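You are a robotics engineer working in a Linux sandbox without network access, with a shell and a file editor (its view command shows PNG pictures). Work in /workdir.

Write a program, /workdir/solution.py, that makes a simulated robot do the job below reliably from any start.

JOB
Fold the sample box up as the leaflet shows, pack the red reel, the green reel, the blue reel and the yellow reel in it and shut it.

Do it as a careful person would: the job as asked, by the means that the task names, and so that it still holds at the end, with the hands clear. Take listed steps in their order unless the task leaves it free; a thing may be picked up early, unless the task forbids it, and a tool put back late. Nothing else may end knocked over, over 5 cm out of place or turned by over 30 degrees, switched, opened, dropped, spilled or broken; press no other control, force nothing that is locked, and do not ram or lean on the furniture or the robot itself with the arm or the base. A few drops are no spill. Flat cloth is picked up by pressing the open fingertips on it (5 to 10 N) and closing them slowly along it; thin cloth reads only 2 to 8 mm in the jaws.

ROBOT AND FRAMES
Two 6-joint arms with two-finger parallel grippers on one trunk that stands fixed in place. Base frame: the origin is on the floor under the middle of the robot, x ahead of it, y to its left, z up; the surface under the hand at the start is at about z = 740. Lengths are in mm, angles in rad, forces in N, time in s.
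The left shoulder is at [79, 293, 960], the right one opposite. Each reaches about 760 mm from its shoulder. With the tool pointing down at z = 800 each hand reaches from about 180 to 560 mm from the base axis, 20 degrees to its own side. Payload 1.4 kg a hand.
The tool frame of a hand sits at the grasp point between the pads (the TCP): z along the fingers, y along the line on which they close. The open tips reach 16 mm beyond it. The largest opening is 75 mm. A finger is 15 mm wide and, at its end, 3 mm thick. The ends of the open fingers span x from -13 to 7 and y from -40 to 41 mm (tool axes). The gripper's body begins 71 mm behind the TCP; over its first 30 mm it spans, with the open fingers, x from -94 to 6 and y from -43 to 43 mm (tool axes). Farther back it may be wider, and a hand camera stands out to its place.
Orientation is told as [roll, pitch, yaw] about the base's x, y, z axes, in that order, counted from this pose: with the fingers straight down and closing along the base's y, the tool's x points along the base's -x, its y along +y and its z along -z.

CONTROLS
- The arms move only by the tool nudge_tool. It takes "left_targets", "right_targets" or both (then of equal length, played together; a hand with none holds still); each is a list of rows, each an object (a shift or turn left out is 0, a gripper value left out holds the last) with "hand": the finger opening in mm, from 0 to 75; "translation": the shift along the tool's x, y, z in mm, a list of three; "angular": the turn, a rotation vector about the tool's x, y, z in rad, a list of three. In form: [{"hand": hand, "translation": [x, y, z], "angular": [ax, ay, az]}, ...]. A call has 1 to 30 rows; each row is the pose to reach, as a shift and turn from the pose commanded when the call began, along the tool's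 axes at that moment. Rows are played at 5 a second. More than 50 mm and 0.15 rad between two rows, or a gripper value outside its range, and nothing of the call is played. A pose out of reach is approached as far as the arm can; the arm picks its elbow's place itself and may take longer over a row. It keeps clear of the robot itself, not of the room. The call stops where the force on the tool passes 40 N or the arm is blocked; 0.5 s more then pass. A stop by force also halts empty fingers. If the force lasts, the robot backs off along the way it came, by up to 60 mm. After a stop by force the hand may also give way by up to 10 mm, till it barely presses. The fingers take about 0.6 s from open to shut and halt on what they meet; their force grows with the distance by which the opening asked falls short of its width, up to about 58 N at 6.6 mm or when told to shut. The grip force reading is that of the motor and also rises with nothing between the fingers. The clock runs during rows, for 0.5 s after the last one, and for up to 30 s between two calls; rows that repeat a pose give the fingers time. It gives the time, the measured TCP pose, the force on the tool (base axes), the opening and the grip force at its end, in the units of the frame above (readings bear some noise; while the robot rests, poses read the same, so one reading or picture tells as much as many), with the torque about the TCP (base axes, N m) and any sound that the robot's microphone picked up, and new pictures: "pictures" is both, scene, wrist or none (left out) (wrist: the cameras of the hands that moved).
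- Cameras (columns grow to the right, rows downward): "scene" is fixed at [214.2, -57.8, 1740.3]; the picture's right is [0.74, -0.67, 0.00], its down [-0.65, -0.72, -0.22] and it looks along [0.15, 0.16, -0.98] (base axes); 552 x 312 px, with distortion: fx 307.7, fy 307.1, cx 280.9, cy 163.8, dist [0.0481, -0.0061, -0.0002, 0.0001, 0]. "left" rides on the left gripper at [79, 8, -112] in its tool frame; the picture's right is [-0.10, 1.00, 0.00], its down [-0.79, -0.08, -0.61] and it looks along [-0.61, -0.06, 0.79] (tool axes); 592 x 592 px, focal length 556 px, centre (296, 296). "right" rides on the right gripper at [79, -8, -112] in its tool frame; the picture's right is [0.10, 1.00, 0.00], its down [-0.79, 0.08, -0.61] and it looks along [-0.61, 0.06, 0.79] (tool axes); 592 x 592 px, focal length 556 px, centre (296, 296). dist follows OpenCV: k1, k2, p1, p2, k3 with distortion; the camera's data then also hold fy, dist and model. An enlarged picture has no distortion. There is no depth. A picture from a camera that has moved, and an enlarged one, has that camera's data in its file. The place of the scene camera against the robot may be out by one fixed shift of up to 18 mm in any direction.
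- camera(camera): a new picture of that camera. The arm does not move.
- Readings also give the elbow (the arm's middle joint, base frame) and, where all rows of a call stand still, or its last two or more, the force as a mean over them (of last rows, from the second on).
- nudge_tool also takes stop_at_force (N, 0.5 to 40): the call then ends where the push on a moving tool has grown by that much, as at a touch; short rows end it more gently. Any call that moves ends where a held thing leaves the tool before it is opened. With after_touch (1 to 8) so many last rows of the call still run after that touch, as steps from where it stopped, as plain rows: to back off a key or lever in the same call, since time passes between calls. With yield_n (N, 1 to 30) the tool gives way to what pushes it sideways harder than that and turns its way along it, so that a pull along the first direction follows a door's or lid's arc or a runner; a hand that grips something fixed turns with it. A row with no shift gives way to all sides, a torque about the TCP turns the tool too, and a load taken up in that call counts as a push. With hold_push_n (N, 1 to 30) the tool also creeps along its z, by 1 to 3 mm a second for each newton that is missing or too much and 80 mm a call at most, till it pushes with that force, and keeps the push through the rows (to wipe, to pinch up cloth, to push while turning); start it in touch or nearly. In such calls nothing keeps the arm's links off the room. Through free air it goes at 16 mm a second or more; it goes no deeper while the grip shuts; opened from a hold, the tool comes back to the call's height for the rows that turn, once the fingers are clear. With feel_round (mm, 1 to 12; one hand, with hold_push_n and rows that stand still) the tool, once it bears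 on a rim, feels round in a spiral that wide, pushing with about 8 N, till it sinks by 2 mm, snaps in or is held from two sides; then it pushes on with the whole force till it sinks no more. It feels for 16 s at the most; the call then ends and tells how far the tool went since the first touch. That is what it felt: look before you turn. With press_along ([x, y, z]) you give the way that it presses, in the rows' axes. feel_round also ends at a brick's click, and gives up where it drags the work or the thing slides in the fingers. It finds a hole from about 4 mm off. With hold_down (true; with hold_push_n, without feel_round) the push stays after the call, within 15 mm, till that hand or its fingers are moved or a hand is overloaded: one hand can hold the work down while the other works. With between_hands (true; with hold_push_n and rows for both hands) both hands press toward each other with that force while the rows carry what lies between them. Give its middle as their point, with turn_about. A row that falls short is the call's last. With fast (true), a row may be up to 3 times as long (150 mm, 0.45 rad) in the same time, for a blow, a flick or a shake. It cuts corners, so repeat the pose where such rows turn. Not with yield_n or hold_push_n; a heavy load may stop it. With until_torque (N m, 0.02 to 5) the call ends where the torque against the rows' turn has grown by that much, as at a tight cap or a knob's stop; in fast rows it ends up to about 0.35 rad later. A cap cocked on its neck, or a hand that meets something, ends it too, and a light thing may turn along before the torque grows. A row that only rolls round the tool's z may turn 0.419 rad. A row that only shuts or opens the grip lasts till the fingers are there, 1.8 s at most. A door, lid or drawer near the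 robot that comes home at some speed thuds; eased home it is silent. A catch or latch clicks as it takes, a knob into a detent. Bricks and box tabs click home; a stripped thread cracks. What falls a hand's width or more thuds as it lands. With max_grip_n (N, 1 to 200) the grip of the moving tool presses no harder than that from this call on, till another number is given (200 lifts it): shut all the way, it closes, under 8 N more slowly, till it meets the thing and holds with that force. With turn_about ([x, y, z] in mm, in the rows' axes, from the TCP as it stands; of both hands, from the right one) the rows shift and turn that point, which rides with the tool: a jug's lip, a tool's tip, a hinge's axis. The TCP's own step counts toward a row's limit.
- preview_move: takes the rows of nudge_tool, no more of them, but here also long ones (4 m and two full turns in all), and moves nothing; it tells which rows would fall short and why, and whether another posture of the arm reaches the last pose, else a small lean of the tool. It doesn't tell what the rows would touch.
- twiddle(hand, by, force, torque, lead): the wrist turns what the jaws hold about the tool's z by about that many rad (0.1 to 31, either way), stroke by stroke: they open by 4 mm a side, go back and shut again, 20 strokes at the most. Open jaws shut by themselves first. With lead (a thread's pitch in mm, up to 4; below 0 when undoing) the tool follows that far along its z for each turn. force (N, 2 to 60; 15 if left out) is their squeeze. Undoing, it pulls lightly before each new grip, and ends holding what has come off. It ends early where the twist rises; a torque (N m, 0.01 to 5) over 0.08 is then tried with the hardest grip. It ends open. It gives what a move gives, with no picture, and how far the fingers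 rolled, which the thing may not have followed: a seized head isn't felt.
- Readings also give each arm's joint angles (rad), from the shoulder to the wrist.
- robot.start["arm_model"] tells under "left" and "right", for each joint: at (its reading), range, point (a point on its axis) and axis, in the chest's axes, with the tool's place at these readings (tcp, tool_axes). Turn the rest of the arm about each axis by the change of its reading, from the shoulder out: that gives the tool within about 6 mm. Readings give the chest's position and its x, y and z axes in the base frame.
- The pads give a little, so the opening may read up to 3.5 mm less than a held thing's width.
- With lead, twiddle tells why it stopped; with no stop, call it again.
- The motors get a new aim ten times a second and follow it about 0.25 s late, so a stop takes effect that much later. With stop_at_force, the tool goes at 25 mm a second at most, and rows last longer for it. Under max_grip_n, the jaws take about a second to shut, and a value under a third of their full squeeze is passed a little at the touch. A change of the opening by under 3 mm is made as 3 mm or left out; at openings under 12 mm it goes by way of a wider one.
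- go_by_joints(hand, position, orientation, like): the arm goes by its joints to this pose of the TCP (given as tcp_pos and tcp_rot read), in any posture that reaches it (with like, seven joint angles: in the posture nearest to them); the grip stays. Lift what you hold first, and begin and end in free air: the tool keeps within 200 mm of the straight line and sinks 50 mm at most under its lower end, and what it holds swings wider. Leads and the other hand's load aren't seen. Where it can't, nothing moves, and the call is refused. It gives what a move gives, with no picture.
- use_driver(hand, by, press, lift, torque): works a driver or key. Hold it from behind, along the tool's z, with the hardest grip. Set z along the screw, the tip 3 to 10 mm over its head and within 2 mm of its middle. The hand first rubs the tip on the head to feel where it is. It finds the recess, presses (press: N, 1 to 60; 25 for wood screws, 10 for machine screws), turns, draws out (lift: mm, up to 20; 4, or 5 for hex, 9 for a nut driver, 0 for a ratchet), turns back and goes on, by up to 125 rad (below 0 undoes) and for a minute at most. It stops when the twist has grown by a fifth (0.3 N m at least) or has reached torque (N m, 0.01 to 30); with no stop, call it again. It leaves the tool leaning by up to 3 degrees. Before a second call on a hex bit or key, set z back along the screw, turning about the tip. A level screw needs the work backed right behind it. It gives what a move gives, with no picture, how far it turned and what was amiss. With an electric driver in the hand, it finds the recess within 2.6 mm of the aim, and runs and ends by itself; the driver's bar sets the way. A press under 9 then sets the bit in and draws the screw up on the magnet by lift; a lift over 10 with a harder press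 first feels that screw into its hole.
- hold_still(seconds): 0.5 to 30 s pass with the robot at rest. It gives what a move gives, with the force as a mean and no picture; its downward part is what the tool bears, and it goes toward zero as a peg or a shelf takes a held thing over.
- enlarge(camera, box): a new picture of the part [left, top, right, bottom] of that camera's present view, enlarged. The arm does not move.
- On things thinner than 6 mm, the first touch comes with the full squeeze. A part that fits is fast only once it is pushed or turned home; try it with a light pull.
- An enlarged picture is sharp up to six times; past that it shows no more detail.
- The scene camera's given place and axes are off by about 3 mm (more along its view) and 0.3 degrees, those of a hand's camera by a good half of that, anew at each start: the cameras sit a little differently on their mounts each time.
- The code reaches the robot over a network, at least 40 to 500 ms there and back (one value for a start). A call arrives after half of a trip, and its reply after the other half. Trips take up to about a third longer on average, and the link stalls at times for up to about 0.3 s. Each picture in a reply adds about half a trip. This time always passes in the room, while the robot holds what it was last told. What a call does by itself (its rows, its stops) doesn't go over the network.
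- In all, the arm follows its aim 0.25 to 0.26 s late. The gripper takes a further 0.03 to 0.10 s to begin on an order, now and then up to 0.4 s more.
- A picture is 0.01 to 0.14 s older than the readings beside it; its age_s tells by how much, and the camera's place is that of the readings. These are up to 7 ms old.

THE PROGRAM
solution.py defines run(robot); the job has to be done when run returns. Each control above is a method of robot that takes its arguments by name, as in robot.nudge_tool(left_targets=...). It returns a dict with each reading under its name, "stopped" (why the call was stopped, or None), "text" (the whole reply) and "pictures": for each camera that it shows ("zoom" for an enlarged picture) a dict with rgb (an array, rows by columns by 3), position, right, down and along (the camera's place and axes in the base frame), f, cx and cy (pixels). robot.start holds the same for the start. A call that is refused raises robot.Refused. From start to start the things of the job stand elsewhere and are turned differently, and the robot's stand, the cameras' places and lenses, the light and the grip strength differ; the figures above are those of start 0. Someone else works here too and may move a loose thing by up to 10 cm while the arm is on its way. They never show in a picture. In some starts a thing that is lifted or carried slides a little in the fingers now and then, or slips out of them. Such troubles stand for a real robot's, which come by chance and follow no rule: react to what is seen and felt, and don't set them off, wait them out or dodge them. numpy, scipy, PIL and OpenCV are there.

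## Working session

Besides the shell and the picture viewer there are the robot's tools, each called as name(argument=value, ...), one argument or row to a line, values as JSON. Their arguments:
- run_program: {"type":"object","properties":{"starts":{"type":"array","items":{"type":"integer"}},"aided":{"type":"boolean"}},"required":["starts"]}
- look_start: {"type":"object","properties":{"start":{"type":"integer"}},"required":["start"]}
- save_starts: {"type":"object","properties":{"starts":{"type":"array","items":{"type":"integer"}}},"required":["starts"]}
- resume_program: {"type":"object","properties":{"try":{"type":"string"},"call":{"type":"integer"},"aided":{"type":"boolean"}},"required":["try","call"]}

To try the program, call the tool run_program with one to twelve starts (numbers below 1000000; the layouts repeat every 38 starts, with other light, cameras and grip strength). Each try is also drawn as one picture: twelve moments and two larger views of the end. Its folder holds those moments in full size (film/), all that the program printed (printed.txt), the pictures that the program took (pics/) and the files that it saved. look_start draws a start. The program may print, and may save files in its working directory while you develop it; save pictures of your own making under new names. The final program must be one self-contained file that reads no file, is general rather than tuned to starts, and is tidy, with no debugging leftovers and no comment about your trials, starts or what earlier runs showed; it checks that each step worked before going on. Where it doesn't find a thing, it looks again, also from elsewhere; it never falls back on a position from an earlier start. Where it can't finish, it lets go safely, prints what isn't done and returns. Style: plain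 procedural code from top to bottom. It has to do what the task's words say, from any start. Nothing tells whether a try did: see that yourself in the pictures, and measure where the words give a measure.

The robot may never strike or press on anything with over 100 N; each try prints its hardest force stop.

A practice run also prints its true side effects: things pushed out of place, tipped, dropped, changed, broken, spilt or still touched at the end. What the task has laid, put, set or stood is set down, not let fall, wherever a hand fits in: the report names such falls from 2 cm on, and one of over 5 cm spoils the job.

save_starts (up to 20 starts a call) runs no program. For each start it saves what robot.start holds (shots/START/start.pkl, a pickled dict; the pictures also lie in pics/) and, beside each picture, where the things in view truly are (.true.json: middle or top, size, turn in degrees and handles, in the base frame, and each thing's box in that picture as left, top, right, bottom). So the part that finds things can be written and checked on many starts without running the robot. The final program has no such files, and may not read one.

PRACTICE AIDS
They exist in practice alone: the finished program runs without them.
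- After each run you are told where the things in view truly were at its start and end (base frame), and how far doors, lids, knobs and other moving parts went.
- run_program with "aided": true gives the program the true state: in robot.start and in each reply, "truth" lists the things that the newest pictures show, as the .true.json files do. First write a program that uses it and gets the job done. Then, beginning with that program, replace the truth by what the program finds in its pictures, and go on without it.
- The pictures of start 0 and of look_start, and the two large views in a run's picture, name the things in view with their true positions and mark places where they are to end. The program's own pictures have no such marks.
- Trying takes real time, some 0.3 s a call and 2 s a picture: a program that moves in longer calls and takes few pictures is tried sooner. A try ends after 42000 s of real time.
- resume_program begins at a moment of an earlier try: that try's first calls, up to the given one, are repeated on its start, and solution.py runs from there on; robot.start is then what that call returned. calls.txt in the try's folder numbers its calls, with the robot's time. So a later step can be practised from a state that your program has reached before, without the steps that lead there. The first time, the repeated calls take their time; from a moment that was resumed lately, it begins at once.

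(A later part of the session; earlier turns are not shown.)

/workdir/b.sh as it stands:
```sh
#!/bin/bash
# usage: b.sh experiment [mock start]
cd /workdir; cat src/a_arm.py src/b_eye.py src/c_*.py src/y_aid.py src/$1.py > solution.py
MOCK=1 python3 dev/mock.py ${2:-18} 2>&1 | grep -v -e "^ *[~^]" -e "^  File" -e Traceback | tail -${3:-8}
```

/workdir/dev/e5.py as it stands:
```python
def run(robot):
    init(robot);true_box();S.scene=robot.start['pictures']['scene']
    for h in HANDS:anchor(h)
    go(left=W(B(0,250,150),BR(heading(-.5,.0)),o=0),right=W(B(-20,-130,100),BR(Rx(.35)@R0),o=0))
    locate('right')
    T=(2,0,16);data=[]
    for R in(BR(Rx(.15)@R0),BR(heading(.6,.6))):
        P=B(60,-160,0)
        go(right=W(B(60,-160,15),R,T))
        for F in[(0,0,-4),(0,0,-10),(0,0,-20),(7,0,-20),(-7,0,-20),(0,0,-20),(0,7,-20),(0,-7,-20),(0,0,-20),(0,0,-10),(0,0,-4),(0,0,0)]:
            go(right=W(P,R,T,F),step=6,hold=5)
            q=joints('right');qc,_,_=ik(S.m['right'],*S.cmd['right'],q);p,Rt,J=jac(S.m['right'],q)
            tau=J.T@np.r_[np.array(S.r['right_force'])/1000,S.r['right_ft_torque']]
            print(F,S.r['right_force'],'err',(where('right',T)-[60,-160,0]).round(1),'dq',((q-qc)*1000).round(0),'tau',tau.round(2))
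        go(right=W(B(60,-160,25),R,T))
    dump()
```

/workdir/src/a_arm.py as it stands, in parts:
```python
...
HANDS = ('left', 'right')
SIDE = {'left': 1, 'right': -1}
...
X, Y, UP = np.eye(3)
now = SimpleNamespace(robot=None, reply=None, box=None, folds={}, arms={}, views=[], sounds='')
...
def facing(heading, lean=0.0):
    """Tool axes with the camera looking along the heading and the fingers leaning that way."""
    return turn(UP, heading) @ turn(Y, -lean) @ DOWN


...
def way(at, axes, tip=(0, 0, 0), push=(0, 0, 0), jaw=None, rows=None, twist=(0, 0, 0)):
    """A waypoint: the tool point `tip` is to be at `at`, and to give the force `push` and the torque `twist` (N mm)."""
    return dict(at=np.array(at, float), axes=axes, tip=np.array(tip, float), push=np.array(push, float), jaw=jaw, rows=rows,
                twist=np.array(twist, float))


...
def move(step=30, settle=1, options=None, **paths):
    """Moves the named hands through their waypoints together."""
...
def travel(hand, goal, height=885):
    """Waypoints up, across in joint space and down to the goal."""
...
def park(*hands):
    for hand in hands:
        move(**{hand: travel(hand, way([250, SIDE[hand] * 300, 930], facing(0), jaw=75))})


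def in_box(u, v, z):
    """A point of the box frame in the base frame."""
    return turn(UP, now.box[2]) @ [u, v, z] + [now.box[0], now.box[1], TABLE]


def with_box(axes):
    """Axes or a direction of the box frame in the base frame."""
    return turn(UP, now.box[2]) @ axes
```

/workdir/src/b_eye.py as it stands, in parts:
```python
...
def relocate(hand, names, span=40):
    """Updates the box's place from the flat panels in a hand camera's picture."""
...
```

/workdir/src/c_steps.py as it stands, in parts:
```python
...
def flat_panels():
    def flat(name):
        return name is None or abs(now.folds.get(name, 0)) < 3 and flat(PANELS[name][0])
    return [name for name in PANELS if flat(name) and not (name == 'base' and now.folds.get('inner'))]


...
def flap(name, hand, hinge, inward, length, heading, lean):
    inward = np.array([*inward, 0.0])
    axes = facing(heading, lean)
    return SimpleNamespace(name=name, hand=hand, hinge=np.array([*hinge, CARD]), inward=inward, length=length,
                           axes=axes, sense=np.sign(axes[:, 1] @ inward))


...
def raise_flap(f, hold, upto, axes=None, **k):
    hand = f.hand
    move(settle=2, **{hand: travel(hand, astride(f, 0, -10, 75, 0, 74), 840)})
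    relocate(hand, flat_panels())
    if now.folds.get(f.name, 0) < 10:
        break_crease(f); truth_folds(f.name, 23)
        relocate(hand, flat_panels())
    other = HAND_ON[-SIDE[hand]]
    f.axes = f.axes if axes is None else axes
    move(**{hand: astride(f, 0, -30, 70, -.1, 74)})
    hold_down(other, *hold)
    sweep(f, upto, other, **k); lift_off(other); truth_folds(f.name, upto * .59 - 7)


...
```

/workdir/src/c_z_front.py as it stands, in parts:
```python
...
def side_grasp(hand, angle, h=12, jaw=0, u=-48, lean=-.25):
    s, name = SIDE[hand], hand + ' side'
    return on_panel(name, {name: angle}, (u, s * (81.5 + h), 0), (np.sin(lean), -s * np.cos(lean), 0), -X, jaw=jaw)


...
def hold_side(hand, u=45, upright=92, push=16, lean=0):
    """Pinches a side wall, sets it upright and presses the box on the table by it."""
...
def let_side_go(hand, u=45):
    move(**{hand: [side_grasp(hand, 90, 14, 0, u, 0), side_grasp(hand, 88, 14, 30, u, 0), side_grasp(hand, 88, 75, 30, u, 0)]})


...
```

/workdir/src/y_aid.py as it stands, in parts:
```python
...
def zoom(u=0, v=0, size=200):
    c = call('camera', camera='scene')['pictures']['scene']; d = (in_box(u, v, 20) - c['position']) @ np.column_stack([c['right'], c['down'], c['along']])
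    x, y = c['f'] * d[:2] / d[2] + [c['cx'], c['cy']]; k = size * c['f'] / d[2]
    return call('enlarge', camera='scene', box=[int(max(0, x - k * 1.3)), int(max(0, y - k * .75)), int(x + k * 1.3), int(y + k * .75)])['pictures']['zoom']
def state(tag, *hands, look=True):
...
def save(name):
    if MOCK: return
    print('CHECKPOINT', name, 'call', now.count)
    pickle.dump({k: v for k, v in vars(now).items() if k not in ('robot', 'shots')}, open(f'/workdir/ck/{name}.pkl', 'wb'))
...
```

```bash
cd /workdir; cat src/c_z_front.py src/c_zz_lid.py src/y_aid.py; for i in 1 2 3 4 5; do echo "#### e$i"; cat src/e$i.py; done; cat gap.sh; cat dev/mock.py; cat mont.py; ls ck runs | head -120
```

```text
def swung(w, pitch, shift=0, height=0, push=(0, 0, 0), twist=0):
    """A waypoint carried along with the box, which is tipped nose down about its front crease, shifted and raised."""
    R, centre = turn(with_box(Y), -np.radians(pitch)), in_box(-71.6, 0, 0)
    return way(centre + R @ (w['at'] - centre) + with_box([shift, 0, height]), R @ w['axes'], w['tip'], with_box(push), w['jaw'],
               twist=with_box(-Y) * twist)


def side_grasp(hand, angle, h=12, jaw=0, u=-48, lean=-.25):
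    s, name = SIDE[hand], hand + ' side'
    return on_panel(name, {name: angle}, (u, s * (81.5 + h), 0), (np.sin(lean), -s * np.cos(lean), 0), -X, jaw=jaw)


def break_front(hand, place, upto=68):
    """Takes the box by a side wall and tips it on to its nose, so that the table bends the front wall up."""
    angle = now.folds[hand + ' side']
    move(**{hand: travel(hand, side_grasp(hand, angle, 75, 30))})
    move(step=15, **{hand: side_grasp(hand, angle, jaw=30)})
    grip(hand, side_grasp(hand, angle), 200); state('grip', hand)
    held = side_grasp(hand, 84)
    nearest = max(place, now.table_edge + 175)

    def tipped(degrees, load=1):
        shift = max(nearest, np.interp(degrees, [5, 30, 56], [345, 395, 445])) - now.box[0]
        down = np.interp(degrees, [0, 15, 30], [6, 6, 4]) * load
        return swung(held, degrees, shift, 0, (load * (15 < degrees < 56) * 1.5, 0, -down), np.interp(degrees, [0, 10, 25], [100, 500, 300]) * load)

    move(step=10, **{hand: [held, tipped(0, 0)]})
    move(**{hand: [tipped(a) for a in np.linspace(0, upto, 24)]}); state('tip', hand)
    move(**{hand: [tipped(a, np.interp(a, [upto / 2, upto], [0, .8])) for a in np.linspace(upto, 0, 18)]})
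    now.box = np.array([place, *now.box[1:]])
    move(step=10, **{hand: [side_grasp(hand, 84), side_grasp(hand, 76), side_grasp(hand, 74, jaw=30), side_grasp(hand, 74, 75, 30, lean=0)]})
    truth_folds('front', upto / 2 - 3)


def hold_side(hand, u=45, upright=92, push=16, lean=0):
    """Pinches a side wall, sets it upright and presses the box on the table by it."""
    angle = now.folds[hand + ' side']
    move(**{hand: travel(hand, side_grasp(hand, angle, 75, 30, u, lean))})
    move(step=15, **{hand: side_grasp(hand, angle, 14, 30, u, lean)})
    grip(hand, side_grasp(hand, angle, 14, 0, u, lean), 200)
    w = side_grasp(hand, upright, 14, 0, u, lean)
    move(step=10, **{hand: [dict(w, push=-UP * 5), dict(w, push=-UP * push)]})


def let_side_go(hand, u=45):
    move(**{hand: [side_grasp(hand, 90, 14, 0, u, 0), side_grasp(hand, 88, 14, 30, u, 0), side_grasp(hand, 88, 75, 30, u, 0)]})


def course(keys, step):
    """Rows of numbers a step apart along the line through the key rows, measured by their first two columns."""
    keys = np.array(keys, float)
    length = np.r_[0, np.linalg.norm(np.diff(keys[:, :2], axis=0), axis=1).cumsum()]
    return np.column_stack([np.interp(np.linspace(0, length[-1], int(length[-1] / step) + 2), length, column) for column in keys.T])


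def at_front(hand, finger, u, z, roll=0, jaw=0, lean=.68):
    """The far (1) or near (-1) fingertip of a hand that works on the front wall from its side."""
    s, lean = SIDE[hand], np.interp(u, [-150, -80], [.3, lean])
    return way(in_box(u, s * 46, z), with_box(turn(Y, roll) @ facing(-s * np.pi / 2, lean)), (4, finger * s * jaw / 2, 16), jaw=jaw)


def roll_front(hand):
    """The near finger's pad stands the front wall up and wipes the inner wall over."""
    other, rest = HAND_ON[-SIDE[hand]], now.folds['front']

    def behind(angle, back=0, up=0):
        depth, roll, a = np.interp(angle, [45, 90], [13, 24]), np.interp(angle, [50, 90], [-.15, .1]), np.radians(angle)
        return at_front(hand, -1, -69 - 102 * np.cos(a) - depth * np.tan(roll) - back, 1.4 + 102 * np.sin(a) - depth + up, roll, 40)

    def through(keys):
        return [at_front(hand, -1, *row) for row in course(keys, 3.5)]

    move(step=12, options=dict(max_grip_n=200), **{hand: travel(hand, behind(rest, 12, 50)) + [behind(rest, 12), behind(rest)]})
    work(hand, [behind(angle) for angle in np.linspace(rest + 3, 90, 12)], other, 6, every=20)
    work(hand, through([(-68, 80, .1, 40), (-58, 79, .1, 40), (-49, 73, .1, 40), (-43, 63, .1, 40), (-40, 53, .1, 40), (-39, 44, .1, 25),
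                        (-39, 38, .1, 15)]), other, every=5)
    move(**{hand: stay(hand, -UP * 6), other: stay(other, -UP * 10)}); tab('stay', hand)
    let_side_go(other); tab('free', hand)
    save('half7')


def lock_front(hand):
    """The far fingertip takes the inner wall over and turns it down, and a rolling pinch sets its tabs in their slots."""
    other, s = HAND_ON[-SIDE[hand]], SIDE[hand]

    def pinch(angle, roll=.12, clear=0, up=0, push=0, shut=False):
        a = np.radians(angle)
        u, z = -66 + 35 * np.cos(a) + 1.5 * np.sin(a), 51.5 - 35 * np.sin(a) + 1.5 * np.cos(a)
        jaw = (u + 73.5) * np.cos(roll) + (50 - z) * np.sin(roll) + clear
        axes = with_box(turn(Y, roll) @ facing(-s * np.pi / 2, .55))
        return way(in_box(u, s * 42, z + up), axes, (6, s * jaw / 2, 16), -UP * push, 0 if shut else jaw)

    move(step=12, options=dict(max_grip_n=25), **{hand: travel(hand, pinch(22, 0, 16, 40), 860) + [pinch(22, 0, 16)]}); tab('over', hand, other)
    move(**{hand: [pinch(a, .05, 12, push=np.interp(a, [22, 30], [0, 4])) for a in (26, 30, 34)], other: stay(other, -UP * 2)}); tab('took', hand, other)
    lift_off(other, 60); tab('alone', hand); park(other)
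    for a in np.arange(38, 84, 6):
        move(**{hand: pinch(a, .12, np.interp(a, [34, 52], [12, 0]), push=4)})
        if a in (50, 68, 80): tab('arc %d' % a, hand)
    grip(hand, pinch(90, push=4), 25); tab('pinched', hand); save('home7')
    for roll in .2, .28, .36:
        move(**{hand: dict(pinch(90, roll, up=-(roll - .12) * 12, push=7, shut=True), rows=3)}); tab('roll %.2f' % roll, hand)
    move(**{hand: [pinch(90, .12, shut=True), pinch(90, 0, 25), pinch(90, 0, 25, 70)]})


def look_at_lid(hand):
    move(settle=2, **{hand: travel(hand, way(in_box(100, 0, 110), with_box(facing(0, .25)), jaw=75), 850)})
    relocate(hand, flat_panels())


def raise_lid_flaps():
    raise_flap(flap('tuck', 'left', (250.7, 40), (-1, 0), 39.5, -np.pi / 2, .65), (165, -40), 180, rolls=(-.1, -.1)); park(*HANDS); save('tuck7')
    for hand in HANDS:
        s = SIDE[hand]
        raise_flap(flap(hand + ' wing', hand, (190, 76.9 * s), (0, -s), 39, 0, .45), (180, -38 * s), 174, facing(0, .2)); park(*HANDS)

# ================================================================ development aids
import pickle, os, time
np.set_printoptions(precision=2, suppress=True, linewidth=190)
NAMES = {'inner wall': 'inner', 'wall top': 'top', 'front wall': 'front', 'back wall': 'back', 'left lid wing': 'left wing', 'right lid wing': 'right wing'}
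_call = call
now.count = 0; now.truth = []; now.shots = []
MOCK = bool(os.environ.get('MOCK'))
def call(control, **a):
    r = _call(control, **a); now.count += 1
    if r.get('truth'): now.truth = r['truth']
    odd = [l for l in r['text'].split('\n') if not l.startswith(('left_', 'right_', 'chest', 't:', 'left joints', 'right joints')) and l.strip()]
    if odd and control == 'nudge_tool': print('   TEXT', now.count, odd)
    return r
def note(*a):
    if not MOCK: print('  .', *a)
def true_box():
    if MOCK and now.box is not None: return now.box
    for t in now.truth:
        if t['name'] == 'sample box': return np.array([t['centre'][0], t['centre'][1], np.radians((t['yaw'] + 180) % 180 - 90)])
    return now.box
def true_folds():
    out = {}
    for t in now.truth:
        if 'now' in t and t['name'].startswith('sample box '):
            n = t['name'][11:]; out['tuck' if 'tuck' in n else NAMES.get(n, n)] = t['now']
    return out
def scene(): call('camera', camera='scene')
def zoom(u=0, v=0, size=200):
    c = call('camera', camera='scene')['pictures']['scene']; d = (in_box(u, v, 20) - c['position']) @ np.column_stack([c['right'], c['down'], c['along']])
    x, y = c['f'] * d[:2] / d[2] + [c['cx'], c['cy']]; k = size * c['f'] / d[2]
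    return call('enlarge', camera='scene', box=[int(max(0, x - k * 1.3)), int(max(0, y - k * .75)), int(x + k * 1.3), int(y + k * .75)])['pictures']['zoom']
def state(tag, *hands, look=True):
    if MOCK: return
    if look: scene()
    s = f'{tag} #{now.count}'
    for h in hands:
        w = now.arms[h].goal; p, R = tool_pose(h)
        s += f" {h[0]} e{(turn(UP, now.box[2]).T @ (p + R @ w['tip'] - w['at'])).round().astype(int).tolist()} F{np.round(now.reply[h + '_force']).astype(int).tolist()} o{opening(h)} g{now.reply[h + '_grasp_force']:.0f}".replace(', ', ',')
    b = [t for t in now.truth if t['name'] == 'sample box']
    if b: s += f" | {b[0]['centre'][0]:.0f},{b[0]['centre'][1]:.0f},{b[0]['centre'][2]:.0f} y{b[0]['yaw'] + 90:.0f} t{b[0]['tilt']}"
    seen = vars(now).setdefault('shown', {}); new = {n: a for n, a in true_folds().items() if abs(a - seen.get(n, 0)) > 1.5}; seen.update(new)
    s += ' ' + ' '.join((''.join(w[0] for w in n.split()) if ' ' in n else n) + f'={a:.0f}' for n, a in sorted(new.items()))
    print(s, now.sounds); now.sounds = ''
def save(name):
    if MOCK: return
    print('CHECKPOINT', name, 'call', now.count)
    pickle.dump({k: v for k, v in vars(now).items() if k not in ('robot', 'shots')}, open(f'/workdir/ck/{name}.pkl', 'wb'))
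def restore(robot, name):
    vars(now).update(pickle.load(open(f'/workdir/ck/{name}.pkl', 'rb'))); now.robot = robot
    for a in now.arms.values(): a.goal.setdefault('twist', np.zeros(3))
    if MOCK: robot.adopt(now)
    elif abs(robot.start['t'] - now.reply['t']) > .8: print('RESUME MISMATCH', robot.start['t'], now.reply['t'])
if MOCK:
    match_outline = lambda *a: True
    fit_errors = lambda *a: []
    relocate = lambda *a, **k: None

_aims = aims
now.room = 9
def aims(hand, rows):
    out = _aims(hand, rows); w = min(out, key=lambda r: r.room)
    if MOCK and w.room < .04: print('   room', hand, now.count, round(w.room, 3), w.goal['at'].round(), w.aim)
    return out

def room(hand, w):
    arm = now.arms[hand]; p = w['at'] - w['axes'] @ w['tip']; q = posture(hand, p, w['axes']); q, miss = inverse(arm, p, w['axes'], q)
    r = np.minimum(q - arm.limits[:, 0], arm.limits[:, 1] - q)
    return f'{r.min():5.2f}j{r.argmin()}' if miss < 1 else '  far  '
if MOCK:
    needed_push = lambda hand, most, gain=.7: np.zeros(3)
    if os.environ.get('NOPUSH'): STIFFNESS = STIFFNESS * 1000

def tab(tag, *hands):
    if MOCK: return
    f = {}
    for c in ('scene', 'right', 'left'):
        call('camera', camera=c); f.update(true_folds())
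        if c == 'scene': state(tag, *hands, look=False)
        if {'front', 'top', 'inner'} <= set(f): break
    if {'front', 'top', 'inner'} <= set(f):
        R, s = panel_pose('inner', f); print('      f/t/i', f['front'], f['top'], f['inner'], 'tab', (R @ [-173.9, 0, 0] + s)[[0, 2]].round(1))
    else: print(f)

RECT = {'base': (-71.6, 71.5, -81.5, 81.5), 'front': (-119.7, -71.6, -81.8, 81.8), 'top': (-126.4, -119.7, -78.2, 78.2), 'inner': (-171, -126.4, -77, 77),
        'back': (71.5, 119.6, -80.8, 80.8), 'lid': (119.6, 250.7, -76.9, 76.9), 'tuck': (250.7, 290.2, -65, 65), 'left side': (-68.2, 68.2, 81.5, 128.1),
        'left front ear': (-127, -68.2, 84, 126.4), 'left back ear': (68.2, 122.6, 84, 126.4), 'left wing': (150, 235, 76.9, 115.8)}
RECT.update({n.replace('left', 'right'): (a, b, -d, -c) for n, (a, b, c, d) in RECT.items() if 'left' in n})
def hull_points(o):
    t = np.linspace(0, 1, 39)[:, None]; out = []
    for s in 1, -1:
        a = np.array([[7, o / 2, 16], [7, o / 2 + 3, 16], [-8, o / 2 + 3, 16], [-8, o / 2, 16]]); b = np.array([[7, o / 2, -60], [7, o / 2 + 27, -60], [-80, o / 2 + 27, -60], [-80, o / 2, -60]])
        for i in range(4):
            for k in np.linspace(0, 1, 7)[:-1]:
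                out.append(((a[i] * (1 - k) + a[(i + 1) % 4] * k) * (1 - t) + (b[i] * (1 - k) + b[(i + 1) % 4] * k) * t) * [1, s, 1])
    g = lambda x, y, z: np.stack(np.meshgrid(x, y, z), -1).reshape(-1, 3)
    w = max(o / 2 + 27, 43)
    out += [g(np.linspace(-94, 7, 18), np.linspace(-w, w, 18), [-62, -75]), g([-60, -30, 7], np.linspace(-65, 65, 20), [-80, -100]), g(np.linspace(60, 100, 8), np.linspace(-30, 30, 10), [-105, -125])]
    return np.concatenate(out)
def clearance(p, R, o, folds, limit=12):
    P = (hull_points(o) @ R.T + p - in_box(0, 0, 0)) @ turn(UP, now.box[2]); H = hull_points(o); out = {}
    for n, (a, b, c, d) in RECT.items():
        Q, s = panel_pose(n, folds); L = (P - s) @ Q
        e = np.abs(L - [(a + b) / 2, (c + d) / 2, 0]) - [(b - a) / 2, (d - c) / 2, 1.4]
        dist = np.linalg.norm(e.clip(0), axis=1) + e.max(1).clip(max=0)
        if dist.min() < limit: out[n] = f'{dist.min():.0f}@{H[dist.argmin()].round().astype(int).tolist()}'.replace(' ', '')
    if P[:, 2].min() < limit: out['table'] = f'{P[:, 2].min():.0f}'
    return out
def clear_way(w, folds, o=None, limit=12): return clearance(w['at'] - w['axes'] @ w['tip'], w['axes'], w['jaw'] if o is None else o, {**now.folds, **folds}, limit)
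#### e1
def run(robot):
    set_up(robot); park(*HANDS); scene(); now.box = true_box() + [5, -4, .01]
    m = calibrate()
    save('cal7')
    u = float(np.clip(350 - now.box[0], 10, 45))
    for hand in HANDS:
        s = SIDE[hand]
        raise_flap(flap(hand + ' side', hand, (u, 81.5 * s), (0, -s), 46.6, 0, .2), (u - 10, -48 * s), 143, last=9)
        park(hand)
    park(*HANDS); zoom(); save('sides7')
#### e2
def run(robot):
    restore(robot, 'cal7'); now.table_edge = 120
    for hand in HANDS:
        s = SIDE[hand]; u = np.clip(350 - now.box[0], 10, 45)
        raise_flap(flap(hand + ' side', hand, (u, 81.5 * s), (0, -s), 46.6, 0, .2), (u - 10, -48 * s), 138)
        park(*HANDS)
    save('sides7')
    for hand in HANDS:
        fold_ears(hand, 172 if hand == 'left' else 128)
    save('ears7')
    break_front('left', 378); state('put'); now.box = true_box()
    hold_side('left'); state('held', 'left'); now.box = true_box(); save('held7')
    roll_front('right'); state('off')
    let_side_go('left'); state('free'); park(*HANDS); zoom()
    save('rolled7')
#### e3
def run(robot):
    restore(robot, 'sides7')
    for hand in 'right', 'left':
        other = HAND_ON[-SIDE[hand]]
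        hold_down(other, -5, 52 * SIDE[other], 12)
        fold_ear(hand, -1, 0, 66, 0, -1, 46); squeeze_ear(hand, -1)
        fold_ear(hand, 1, 0, 60, 0); squeeze_ear(hand, 1)
        lift_off(other); park(*HANDS)
    zoom(); save('ears7')
    now.table_edge = 306 - 205
    held = break_front('left'); zoom()
    save('front7')
#### e4
import re
def run(robot):
    set_up(robot); park(*HANDS)
    rng = np.random.default_rng(1); out = []; t0 = time.time()
    while len(out) < (3 if MOCK else 1400) and time.time() - t0 < 1500:
        P = {}
        for h in HANDS:
            s = SIDE[h]
            R = turn(X, -s * rng.uniform(-.15, .35)) @ turn(Y, rng.uniform(-.3, .3)) @ facing(-s * rng.choice([0, 0, 1.57, 1.57, rng.uniform(-.6, 2.1)]), rng.uniform(-.1, .6))
            P[h] = np.array([rng.uniform(290, 440), s * rng.uniform(10, 80), rng.uniform(765, 850)]), R, float(rng.choice([0, 0, 40, 75]))
        if any(room(h, way(p + Y * SIDE[h] * d, R))[:4].strip() in ('far',) or float(room(h, way(p + Y * SIDE[h] * d, R))[:5]) < .03 for h, (p, R, j) in P.items() for d in (0, 150) if 'far' not in room(h, way(p + Y * SIDE[h] * d, R))): continue
        mover = rng.choice(HANDS); a = {}
        for h, (p, R, jaw) in P.items():
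            p0, R0 = now.arms[h].sent
            pts = [p + Y * SIDE[h] * 230, p - Y * SIDE[h] * 120] if h == mover else [p, p]
            a[h + '_targets'] = [dict(translation=(R0.T @ (q - p0)).tolist(), angular=vector(R0.T @ R).tolist(), hand=jaw) for q in pts]
        try: out.append((P, str(mover), robot.preview_move(**a)['text']))
        except robot.Refused as e: print(e); break
    if not MOCK: pickle.dump((out, now.arms), open('/workdir/ck/pairs.pkl', 'wb'))
    print(len(out), time.time() - t0, out[0][-1][:400])
#### e5
def run(robot):
    restore(robot, 'home7'); hand='left'; s=1
    def pinch(angle, roll=.12, clear=0, up=0, push=0, shut=False):
        a = np.radians(angle)
        u, z = -66 + 35 * np.cos(a) + 1.5 * np.sin(a), 51.5 - 35 * np.sin(a) + 1.5 * np.cos(a)
        jaw = (u + 73.5) * np.cos(roll) + (50 - z) * np.sin(roll) + clear
        axes = with_box(turn(Y, roll) @ facing(-s * np.pi / 2, .55))
        return way(in_box(u, s * 42, z + up), axes, (6, s * jaw / 2, 16), -UP * push, 0 if shut else jaw)
    move(**{hand: [pinch(90, roll, up=-(roll - .12) * 12, push=7, shut=True) for roll in (.16, .2, .24, .28, .32, .32)]}); tab('rolled', hand)
    move(**{hand: [pinch(90, .12, shut=True), pinch(90, 0, 25), pinch(90, 0, 25, 70)]})
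    now.folds.update(front=90, top=81, inner=98, **{'left side': 90, 'right side': 90})
    look_at_lid(hand); state('seen')
    def top(z, F=0): return way(in_box(-67, 0, z), with_box(facing(0, .05)), (0, 0, 16), -UP * F, 60)
    move(left=travel('left', top(70), 850)); move(step=6, left=[top(52), top(52, 20), top(52, 20)]); tab('press', hand); move(left=[top(52), top(80)]); tab('off')
    slide(hand, (275, 0, 0), 105); look_at_lid(hand); state('slid'); save('lock7')
    raise_lid_flaps(); zoom(100); save('flaps7')
#!/bin/bash
# least arm gaps, commanded and actual, and other flags
cd /workdir; for n in "" 1; do NOPUSH=$n GAP=${3:-25} ./b.sh $1 ${2:-7} 400 > /tmp/gap.txt; echo "nopush=$n: $(grep ARMS /tmp/gap.txt | awk '{printf "%s:%s ",$2,$3}')"; [ -z "$n" ] && grep -v ARMS /tmp/gap.txt | tail -${4:-8}; done
import sys,pickle,json,runpy,numpy as np,os
sys.path.insert(0,'/workdir/dev')
exec(open('/workdir/dev/kin.py').read())
from links import *
HAND=np.load('/workdir/ck/hand.npy')
def near(B,k):
    (a,ra),(b,rb)=B;d=np.linalg.norm(a[k][:,None]-b[k],axis=2)-ra[:,None]-rb;i,j=np.unravel_index(d.argmin(),d.shape);H=np.r_[HAND,HAND[HAND[:,1]==1]]
    return [(int(H[n,0]),*H[n,2:5].round().astype(int).tolist()) for n in(i,j)],a[k][i].round().tolist()
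class Refused(Exception):pass
class Mock:
    Refused=Refused
    def __init__(s,n):
        s.start=pickle.load(open(f'/workdir/shots/{n}/start.pkl','rb'));s.r=dict(s.start);s.m={h:make_model(s.start,h) for h in('left','right')}
        s.truth=json.load(open(f'/workdir/shots/{n}/pics/000_scene.true.json'))['things'];s.start['truth']=s.truth;s.n=0
        s.pose={h:(np.array(s.r[h+'_tcp_pos']),rpy(s.r[h+'_tcp_rot'])) for h in s.m}
        s.q={h:ik(s.m[h],*s.pose[h],np.array(s.r[h+'_joint angles'])[JOINTS])[0] for h in s.m}
    def out(s,pics=()):
        s.n+=1;r=dict(s.r,truth=s.truth,stopped=None,text='',pictures={k:s.start['pictures'].get(k,s.start['pictures']['scene']) for k in pics})
        for h in s.m:
            q=np.zeros(7);q[JOINTS]=s.q[h];r[h+'_joint angles']=q.tolist();r[h+'_tcp_pos']=s.pose[h][0].tolist();r[h+'_tcp_rot']=to_rpy(s.pose[h][1]).tolist()
        s.r=r;return r
    def nudge_tool(s,**a):
        hs=[h for h in s.m if h+'_targets' in a];T={h:[(s.q[h],*s.pose[h],s.r[h+'_opening'])] if h not in hs else [] for h in s.m}
        for h in hs:
            rows=a[h+'_targets'];assert 1<=len(rows)<=30;p0,R=s.pose[h];last=s.pose[h];bad=set();gap=99;where=[]
            for w in rows:
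                p=p0+R@w.get('translation',[0,0,0]);Rn=R@Rot.from_rotvec(w.get('angular',[0,0,0])).as_matrix()
                assert np.linalg.norm(p-last[0])<=50 and np.linalg.norm(rotvec(last[1].T@Rn))<=.15,'long row';last=p,Rn
                s.q[h],e,mg=ik(s.m[h],p,Rn,s.q[h])
                if e>1 or mg.min()<0:bad.add(f'limit j{mg.argmin()}' if mg.min()<0 else 'reach')
                o=w.get('hand',s.r[h+'_opening']);assert 0<=w.get('hand',0)<=75;o=69 if o==0 and s.r[h+'_opening']>=66 and p[2]<765 else max(o,2.5);s.r[h+'_opening']=o
                T[h].append((s.q[h],p,Rn,o));c=o/2+3.5;V=np.array([[7,c,16],[-8,c,16],[7,c+23,-60],[-80,c+23,-60],[-94,max(c+23,43),-75],[7,max(c+23,43),-100],[86,45,-108],[100,20,-125],[7,20,-100]])
                V=np.r_[V,V*[1,-1,1]]@Rn.T+p;t=np.linspace(0,1,12)[:,None,None];n=len(V)//2
                P=np.concatenate([(V[[i,i+n]]*t+V[[j,j+n]]*(1-t)).reshape(-1,3) for i,j in[(0,2),(1,3),(3,4),(2,5),(6,7),(6,8)]])
                z=P[(P[:,2]>775)&(P[:,2]<856),0]
                if len(z) and z.min()<166:gap,where=min((gap,where),(z.min()-164,p.round().tolist()));bad.add('platform')
            if bad:print('   MOCK',s.n,h,bad,round(gap),where or p.round())
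            s.pose[h]=last
        B=[]
        for h,t in T.items():
            t=t*(len(rows)//len(t));fs=[link_frames(s.m[h]['pt'],s.m[h]['ax'],s.m[h]['at'],*r[:3]) for r in t]
            B.append(balls(HAND,(np.array([[f[0] for f in g] for g in fs]),np.array([[f[1] for f in g] for g in fs])),np.array([r[3] for r in t]),h))
        g=gaps(*B)
        if g.min()<float(os.environ.get('GAP',10)):print('   ARMS',s.n,round(g.min()),[T[h][min(g.argmin(),len(T[h])-1)][1].round().tolist() for h in T],near(B,g.argmin()))
        k=a.get('pictures');return s.out({'wrist':hs,'both':hs+['scene'],'scene':['scene']}.get(k,()))
    def go_by_joints(s,hand,position,orientation,like=None):
        s.pose[hand]=np.array(position),rpy(orientation);s.q[hand]=ik(s.m[hand],*s.pose[hand],s.q[hand],200)[0];return s.out()
    def adopt(s,now):
        s.r=dict(now.reply);s.truth=now.truth
        for h,a in now.arms.items():
            s.pose[h]=a.sent;s.q[h]=a.aim.copy();s.m[h]=dict(at=a.zero,lim=a.limits,pt=a.points,ax=a.axes,p=a.tcp,R=a.tool)
    def camera(s,camera):return s.out([camera])
    def enlarge(s,camera,box):return s.out(['zoom'])
    def hold_still(s,seconds):return s.out()
    def preview_move(s,**a):return s.out()
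os.makedirs('/tmp/mock',exist_ok=True);os.chdir('/tmp/mock')
g=runpy.run_path('/workdir/solution.py');G=g['run'].__globals__
for k in():
    if k in G:G[k]=lambda *a,**k:None
m=Mock(int(sys.argv[1]));g['run'](m);print('mock ok',m.n,'calls')
import sys
from PIL import Image, ImageDraw
# usage: mont.py out cols scale files...
out=sys.argv[1];cols=int(sys.argv[2]);sc=float(sys.argv[3]);fs=sys.argv[4:]
ims=[Image.open(f).convert('RGB') for f in fs]
w=max(i.size[0] for i in ims);h=max(i.size[1] for i in ims)
rows=(len(ims)+cols-1)//cols
W=Image.new('RGB',(w*cols,h*rows))
for k,(i,f) in enumerate(zip(ims,fs)):
    d=ImageDraw.Draw(i);d.rectangle([0,0,110,12],fill=(0,0,0));d.text((2,0),f.split('/')[-1],fill=(255,255,0))
    W.paste(i,((k%cols)*w,(k//cols)*h))
W=W.resize((int(W.size[0]*sc),int(W.size[1]*sc)),Image.LANCZOS);W.save(out)
ck:
b_left_side.pkl
cal314.pkl
cal7.pkl
ears.pkl
ears7.pkl
front7.pkl
half7.pkl
hand.npy
held7.pkl
home7.pkl
hook7.pkl
near7.pkl
over7.pkl
pairs.pkl
pairsD.pkl
probe.pkl
rolled7.pkl
sides.pkl
sides7.pkl
top7.pkl
up7.pkl

runs:
002_start1
003_start0
004_start0
005_start0
006_start7
007_start7
008_start7
009_start7
010_start7
011_start7
012_start7
013_start7
014_start7
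015_start7
016_start7
017_start7
018_start7
019_start7
020_start7
021_start18
022_start18
023_start18
024_start18
025_start18
026_start18
027_start18
028_start18
029_start18
030_start18
031_start18
032_start18
033_start18
034_start18
034_start3
034_start7
035_start18
035_start3
036_start3
037_start3
038_start3
039_start3
040_start3
041_start3
042_start3
043_start7
044_start7
045_start7
046_start7
047_start7
048_start7
049_start7
050_start7
051_start7
052_start7
053_start7
054_start7
055_start7
056_start7
057_start7
058_start7
059_start7
060_start7
061_start7
062_start7
063_start7
064_start7
065_start7
066_start7
067_start7
068_start7
069_start7
070_start7
071_start7
072_start7
073_start7
074_start7
075_start7
```

View /workdir/start0/pics/000_scene.png

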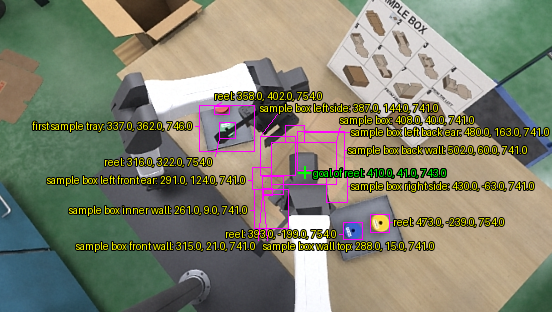

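```bash
cd /workdir; sed -i 's/move(\*\*{hand: astride(f, 0, -30, 70, -.1, 74)})/move(**{hand: astride(f, 0, -10, 70, 0, 74)})/' src/c_steps.py; sed -i 's/(275, 0, 0), 105/(268, 0, 0), 105/' src/e5.py; ./b.sh e5 7 20
```

```text
   ARMS 20 2 [[529.0, 50.0, 842.0], [426.0, -38.0, 813.0]] ([(3, -84, 65, -62), (3, -107, 24, -81)], [465.0, 20.0, 941.0])
   ARMS 21 9 [[529.0, 50.0, 842.0], [425.0, -38.0, 802.0]] ([(3, -84, 65, -62), (3, -107, 24, -81)], [465.0, 20.0, 941.0])
   ARMS 52 4 [[528.0, 50.0, 837.0], [433.0, -35.0, 820.0]] ([(3, -84, 65, -62), (3, -107, 24, -81)], [473.0, 20.0, 942.0])
   ARMS 53 5 [[528.0, 50.0, 858.0], [432.0, -35.0, 843.0]] ([(3, -84, 65, -62), (3, -107, 24, -81)], [473.0, 21.0, 963.0])
   ARMS 104 4 [[438.0, 43.0, 753.0], [456.0, -86.0, 832.0]] ([(3, -107, 24, -81), (3, -24, 23, -29)], [472.0, -11.0, 874.0])
mock ok 139 calls
```

```bash
cd /workdir; sed -i 's/(165, -40), 180/(145, -50), 180/; s/(180, -38 \* s), 174/(175, -50 * s), 174/' src/c_zz_lid.py; ./gap.sh e5 7 16; ./b.sh e5 7 20
```

```text
nopush=: 104:15 
mock ok 139 calls
nopush=1: 33:16 34:14 35:13 36:12 37:10 38:9 39:8 40:8 41:7 42:7 43:7 44:7 45:8 46:10 47:13 48:11 49:11 50:11 51:7 104:15 
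mock ok 139 calls
```

```bash
cd /workdir; sed -i 's/(145, -50), 180/(135, -55), 180/' src/c_zz_lid.py; ./gap.sh e5 7 16; grep ARMS /tmp/gap.txt | sed -n 5,8p; ./b.sh e5 7 20
```

```text
nopush=: 104:15 
mock ok 139 calls
nopush=1: 38:14 39:12 40:11 41:9 42:8 43:7 44:6 45:6 46:8 47:12 51:7 104:15 
   ARMS 42 8 [[479.0, 46.0, 783.0], [395.0, -53.0, 756.0]] ([(3, -84, 65, -62), (3, -107, 24, -81)], [424.0, 15.0, 888.0])
   ARMS 43 7 [[477.0, 46.0, 781.0], [395.0, -53.0, 756.0]] ([(3, -84, 65, -62), (3, -107, 24, -81)], [422.0, 14.0, 885.0])
   ARMS 44 6 [[475.0, 46.0, 778.0], [395.0, -53.0, 756.0]] ([(3, -84, 65, -62), (3, -107, 24, -81)], [421.0, 14.0, 883.0])
   ARMS 45 6 [[474.0, 46.0, 774.0], [395.0, -53.0, 756.0]] ([(3, -84, 65, -62), (3, -107, 24, -81)], [420.0, 15.0, 879.0])
mock ok 139 calls
```

```bash
cd /workdir; sed -i 's/(135, -55), 180/(150, -50, 14, 40, .7), 180/' src/c_zz_lid.py; ./gap.sh e5 7 16;  ./b.sh e5 7 20
```

```text
nopush=: 104:15 
mock ok 139 calls
nopush=1: 104:15 
mock ok 139 calls
```

resume_program(
  try="075_start7",
  call=255,
  aided=true,
)

```text
start 7: the program crashed; ended at 559 s after 22 calls; force stops 0; side effects: none; picture: runs/076_start7/film.png
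truly, at the start (base frame, mm): sample box middle [306.0, -21.0, 741.0], turned -90.0 degrees; reel middle [336.0, 304.0, 754.0], turned 93.0 degrees; sample box inside top [307.0, -21.0, 743.0], turned -90.0 degrees; reel middle [246.0, 299.0, 754.0], turned 93.0 degrees; reel middle [303.0, -382.0, 754.0], turned -19.0 degrees; reel middle [332.0, -297.0, 754.0], turned -19.0 degrees; sample box left side middle [305.0, 85.0, 741.0], turned to -0.0 degrees (shut 90.0, open 0.0); sample box right back ear middle [401.0, -126.0, 741.0], turned to 0.0 degrees (shut 90.0, open 0.0); sample box right side middle [306.0, -126.0, 741.0], turned to -0.0 degrees (shut 90.0, open 0.0); sample box left back ear middle [400.0, 85.0, 741.0], turned to 0.0 degrees (shut 90.0, open 0.0); sample box left front ear middle [207.0, 84.0, 741.0], turned to -0.0 degrees (shut 90.0, open 0.0); sample box back wall middle [401.0, -20.0, 741.0], turned to -0.0 degrees (shut 90.0, open 0.0); sample box right lid wing middle [495.0, -115.0, 741.0], turned to 0.0 degrees (shut 90.0, open 0.0); sample box right front ear middle [209.0, -127.0, 741.0], turned to -0.0 degrees (shut 90.0, open 0.0); sample box front wall middle [210.0, -21.0, 741.0], turned to -0.0 degrees (shut 90.0, open 0.0); second sample tray middle [318.0, -340.0, 746.0], turned -19.0 degrees
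truly, at the end (base frame, mm): sample box middle [294.0, -11.0, 741.0], turned -84.0 degrees; sample box inside top [295.0, -11.0, 743.0], turned -84.0 degrees; reel middle [246.0, 299.0, 754.0], turned 93.0 degrees; reel middle [303.0, -382.0, 754.0], turned -19.0 degrees; reel middle [332.0, -297.0, 754.0], turned -19.0 degrees; sample box left back ear middle [354.0, 50.0, 766.0], turned to 95.4 degrees (shut 90.0, open 0.0); sample box right back ear middle [365.0, -59.0, 766.0], turned to 95.2 degrees (shut 90.0, open 0.0); sample box back wall middle [389.0, -2.0, 741.0], turned to -0.0 degrees (shut 90.0, open 0.0); sample box left side middle [286.0, 70.0, 766.0], turned to 89.0 degrees (shut 90.0, open 0.0); sample box right side middle [302.0, -92.0, 766.0], turned to 89.8 degrees (shut 90.0, open 0.0); sample box wall top middle [226.0, -18.0, 790.0], turned to 86.9 degrees (shut 90.0, open 0.0); sample box lid middle [479.0, 7.0, 741.0], turned to 0.0 degrees (shut 90.0, open 0.0); sample box front wall middle [222.0, -18.0, 766.0], turned to 89.4 degrees (shut 90.0, open 0.0); sample box left lid wing middle [473.0, 102.0, 742.0], turned to 0.0 degrees (shut 90.0, open 0.0); sample box right lid wing middle [491.0, -87.0, 742.0], turned to 0.0 degrees (shut 90.0, open 0.0); second sample tray middle [318.0, -340.0, 746.0], turned -19.0 degrees
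truly, parts that move: sample box left side turns from 90 (shut) to 0 (open) degrees: -0 at the start, -0 to 92 on the way, 89 at the end; sample box right back ear turns from 90 (shut) to 0 (open) degrees: 0 at the start, 0 to 108 on the way, 95.2 at the end; sample box right side turns from 90 (shut) to 0 (open) degrees: -0 at the start, -0 to 90 on the way, 89.8 at the end; sample box left back ear turns from 90 (shut) to 0 (open) degrees: 0 at the start, 0 to 109.7 on the way, 95.4 at the end; sample box left front ear turns from 90 (shut) to 0 (open) degrees: -0 at the start, -0 to 93.4 on the way, 89.6 at the end; sample box back wall turns from 90 (shut) to 0 (open) degrees: -0 at the start, -0.1 to 0.1 on the way, -0 at the end; sample box right lid wing turns from 90 (shut) to 0 (open) degrees: 0 at the start, 0 to 0 on the way, 0 at the end; sample box right front ear turns from 90 (shut) to 0 (open) degrees: -0 at the start, -0 to -0 on the way, -0 at the end
   TEXT 256 ['heard: click, click']
rolled #257 l e[13,-3,2] F[-5,2,9] o14.1 g25 | 388,-21,741 y0 t0 inner=100 lfe=90 top=80 heard: click, click
      f/t/i 90.5 80.2 100.3 tab [-65.4   3.1]
  . match left 166 178
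  . box [381.8 -24. ] 0.8
seen #261 | 377,-20,742 y1 t0  
press #264 l e[-3,0,-2] F[1,0,22] o59.3 g0 | 377,-20,742 y1 t0 top=87 
      f/t/i 89.8 86.9 92.3 tab [-64.3   2.4]
off #268 | 377,-20,742 y1 t0 inner=92 
      f/t/i 89.4 86.9 92.3 tab [-64.3   2.4]
w [105.   0.   2.] [-2.8 -0.2 -6. ] #274 l e[4,2,-2] F[3,0,3] o74.5 g0 | 296,-12,741 y6 t0 lbe=105 rbe=106 
  . match left 44 162
Traceback (most recent call last):
  File "solution.py", line 971, in run
    slide(hand, (268, 0, 0), 105); look_at_lid(hand); state('slid'); save('lock7')
                                   ~~~~~~~~~~~^^^^^^
  File "solution.py", line 840, in look_at_lid
    relocate(hand, flat_panels())
    ~~~~~~~~^^^^^^^^^^^^^^^^^^^^^
  File "solution.py", line 515, in relocate
    raise Trouble('the box is not where it should be')
<run_path>.Trouble: the box is not where it should be
```

```bash
cd /workdir; ls runs/036_start3; grep -n -A22 "def drag_blank" -r runs/036_start3/*.py /tmp/*.py dev/*.py 2>/dev/null | head -50; head -20 runs/036_start3/printed.txt; head -12 runs/035_start3/printed.txt
```

```text
calls.txt
film
film.png
matches.pkl
pics
printed.txt
solution.py
runs/036_start3/solution.py:504:def drag_blank(goal):
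runs/036_start3/solution.py-505-    """Slides the flat blank to a place under two pressing fingertips."""
runs/036_start3/solution.py-506-    hand = 'left' if now.box[1] + goal[1] > 0 else 'right'
runs/036_start3/solution.py-507-
runs/036_start3/solution.py-508-    def at(z, push=0):
runs/036_start3/solution.py-509-        return way(in_box(20, 0, z), with_box(facing(0, .25)), TIP, -UP * push, 75)
runs/036_start3/solution.py-510-
runs/036_start3/solution.py-511-    move(**{hand: travel(hand, at(25))})
runs/036_start3/solution.py-512-    move(step=8, **{hand: [at(2), at(2, 7)]})
runs/036_start3/solution.py-513-    state('press', hand)
runs/036_start3/solution.py-514-    now.box = np.array(goal)
runs/036_start3/solution.py-515-    move(step=10, **{hand: at(2, 7)})
runs/036_start3/solution.py-516-    state('dragged', hand)
runs/036_start3/solution.py-517-    move(**{hand: [at(2), at(60)]})
runs/036_start3/solution.py-518-    return hand
runs/036_start3/solution.py-519-
runs/036_start3/solution.py-520-
runs/036_start3/solution.py-521-# ================================================================ development aids
runs/036_start3/solution.py-522-import pickle, os, time
runs/036_start3/solution.py-523-np.set_printoptions(precision=2, suppress=True, linewidth=190)
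runs/036_start3/solution.py-524-NAMES = {'inner wall': 'inner', 'wall top': 'top', 'front wall': 'front', 'back wall': 'back', 'left lid wing': 'left wing', 'right lid wing': 'right wing'}
runs/036_start3/solution.py-525-_call = call
runs/036_start3/solution.py-526-now.count = 0; now.truth = []; now.shots = []
press #8 l e[1,1,3] F[-2,1,11] o74.9 g0 | 421,24,741 y-16 t0  
dragged #10 l e[25,3,2] F[6,-2,4] o75.0 g0 | 362,9,741 y-10 t0  
free #12 | 360,8,742 y-10 t0  
  . match left 154 274
  . match left 278 301
  . match left 210 237
  . match left 136 157
  . match left 138 138
  . match left 174 211
  . match left 220 252
  . match right 161 170
  . match right 246 286
  . match right 134 224
  . match right 124 152
  . match right 129 131
  . match right 167 222
  . match right 213 283
  . fits [0.39 0.45 0.45 0.57 0.61 0.38 0.63 0.5  0.63 0.79 0.49 0.28] [360.01   7.98  -0.18] [0, 18, -14, -56, 0, 5, -16, 2, -2, -11, -3, -1, -3, 0, 0, -3, 0, 0] [-1, 5, 2, 43, 1, 10, 6, 1, -4, -4, 0, -6, -2, 0, -3, 1, -4, 0]
CHECKPOINT cal314 call 44
```

View /workdir/runs/076_start7/film.png

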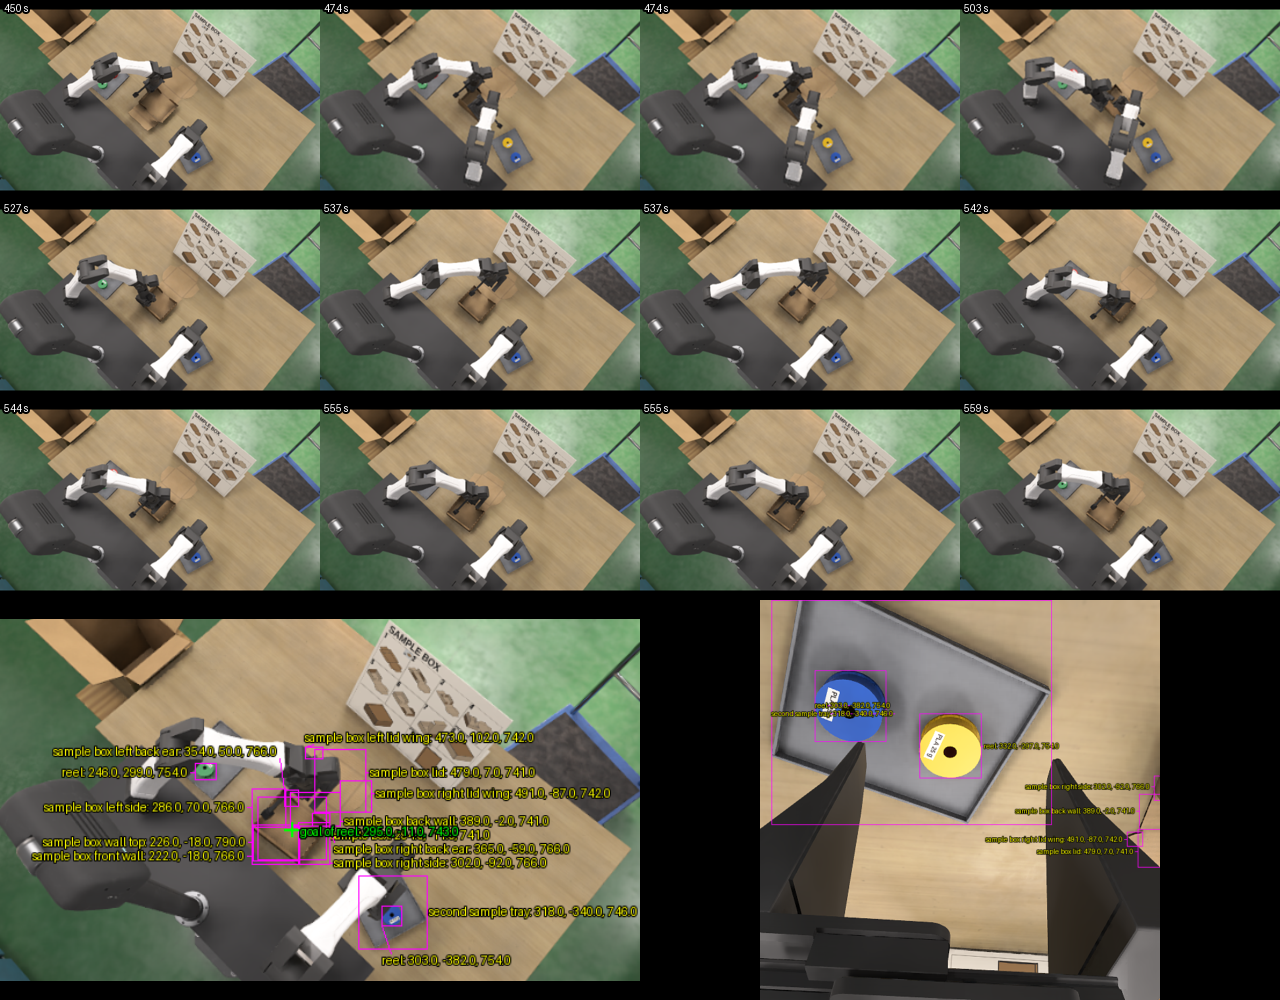

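```bash
cd /workdir; cat > src/c_zz_lid.py <<'EOF'


def look_at_lid(hand):
    move(settle=2, **{hand: travel(hand, way(in_box(100, 0, 110), with_box(facing(0, .25)), jaw=75), 850)})
    relocate(hand, flat_panels())


def shift_box(hand, goal):
    """Slides the box to a place by a side wall."""
    hold_side(hand, 20, 90, 0)
    now.box = np.array(goal, float)
    move(step=10, settle=2, **{hand: side_grasp(hand, 90, 14, 0, 20, 0)})
    let_side_go(hand, 20)
    look_at_lid(hand)


def press_top(hand):
    """Presses the rolled top of the front wall level."""
    def top(z, push=0):
        return way(in_box(-67, 0, z), with_box(facing(0, .05)), (0, 0, 16), -UP * push, 60)

    move(**{hand: travel(hand, top(70), 850)})
    move(step=6, **{hand: [top(52), top(52, 20), top(52, 20)]})
    move(**{hand: [top(52), top(80)]})


def raise_lid_flaps():
    raise_flap(flap('tuck', 'left', (250.7, 40), (-1, 0), 39.5, -np.pi / 2, .65), (150, -50, 14, 40, .7), 180, rolls=(-.1, -.1)); park(*HANDS); save('tuck7')
    for hand in HANDS:
        s = SIDE[hand]
        raise_flap(flap(hand + ' wing', hand, (190, 76.9 * s), (0, -s), 39, 0, .45), (175, -50 * s), 174, facing(0, .2)); park(*HANDS)
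EOF
python3 - <<'EOF'
s=open('/workdir/src/e5.py').read()
i=s.index('    def top(')
s=s[:i]+"""    press_top(hand); shift_box(hand, (268, 0, 0)); state('slid'); save('lock7')
    raise_lid_flaps(); zoom(100); save('flaps7')
"""
open('/workdir/src/e5.py','w').write(s)
s=open('/workdir/src/c_z_front.py').read()
s=s.replace("[dict(w, push=-UP * 5), dict(w, push=-UP * push)]","[dict(w, push=-UP * push / 3), dict(w, push=-UP * push)]")
open('/workdir/src/c_z_front.py','w').write(s)
EOF
./gap.sh e5 7 12;  ./b.sh e5 7 20
```

```text
nopush=: 
mock ok 139 calls
nopush=1: 
mock ok 139 calls
```

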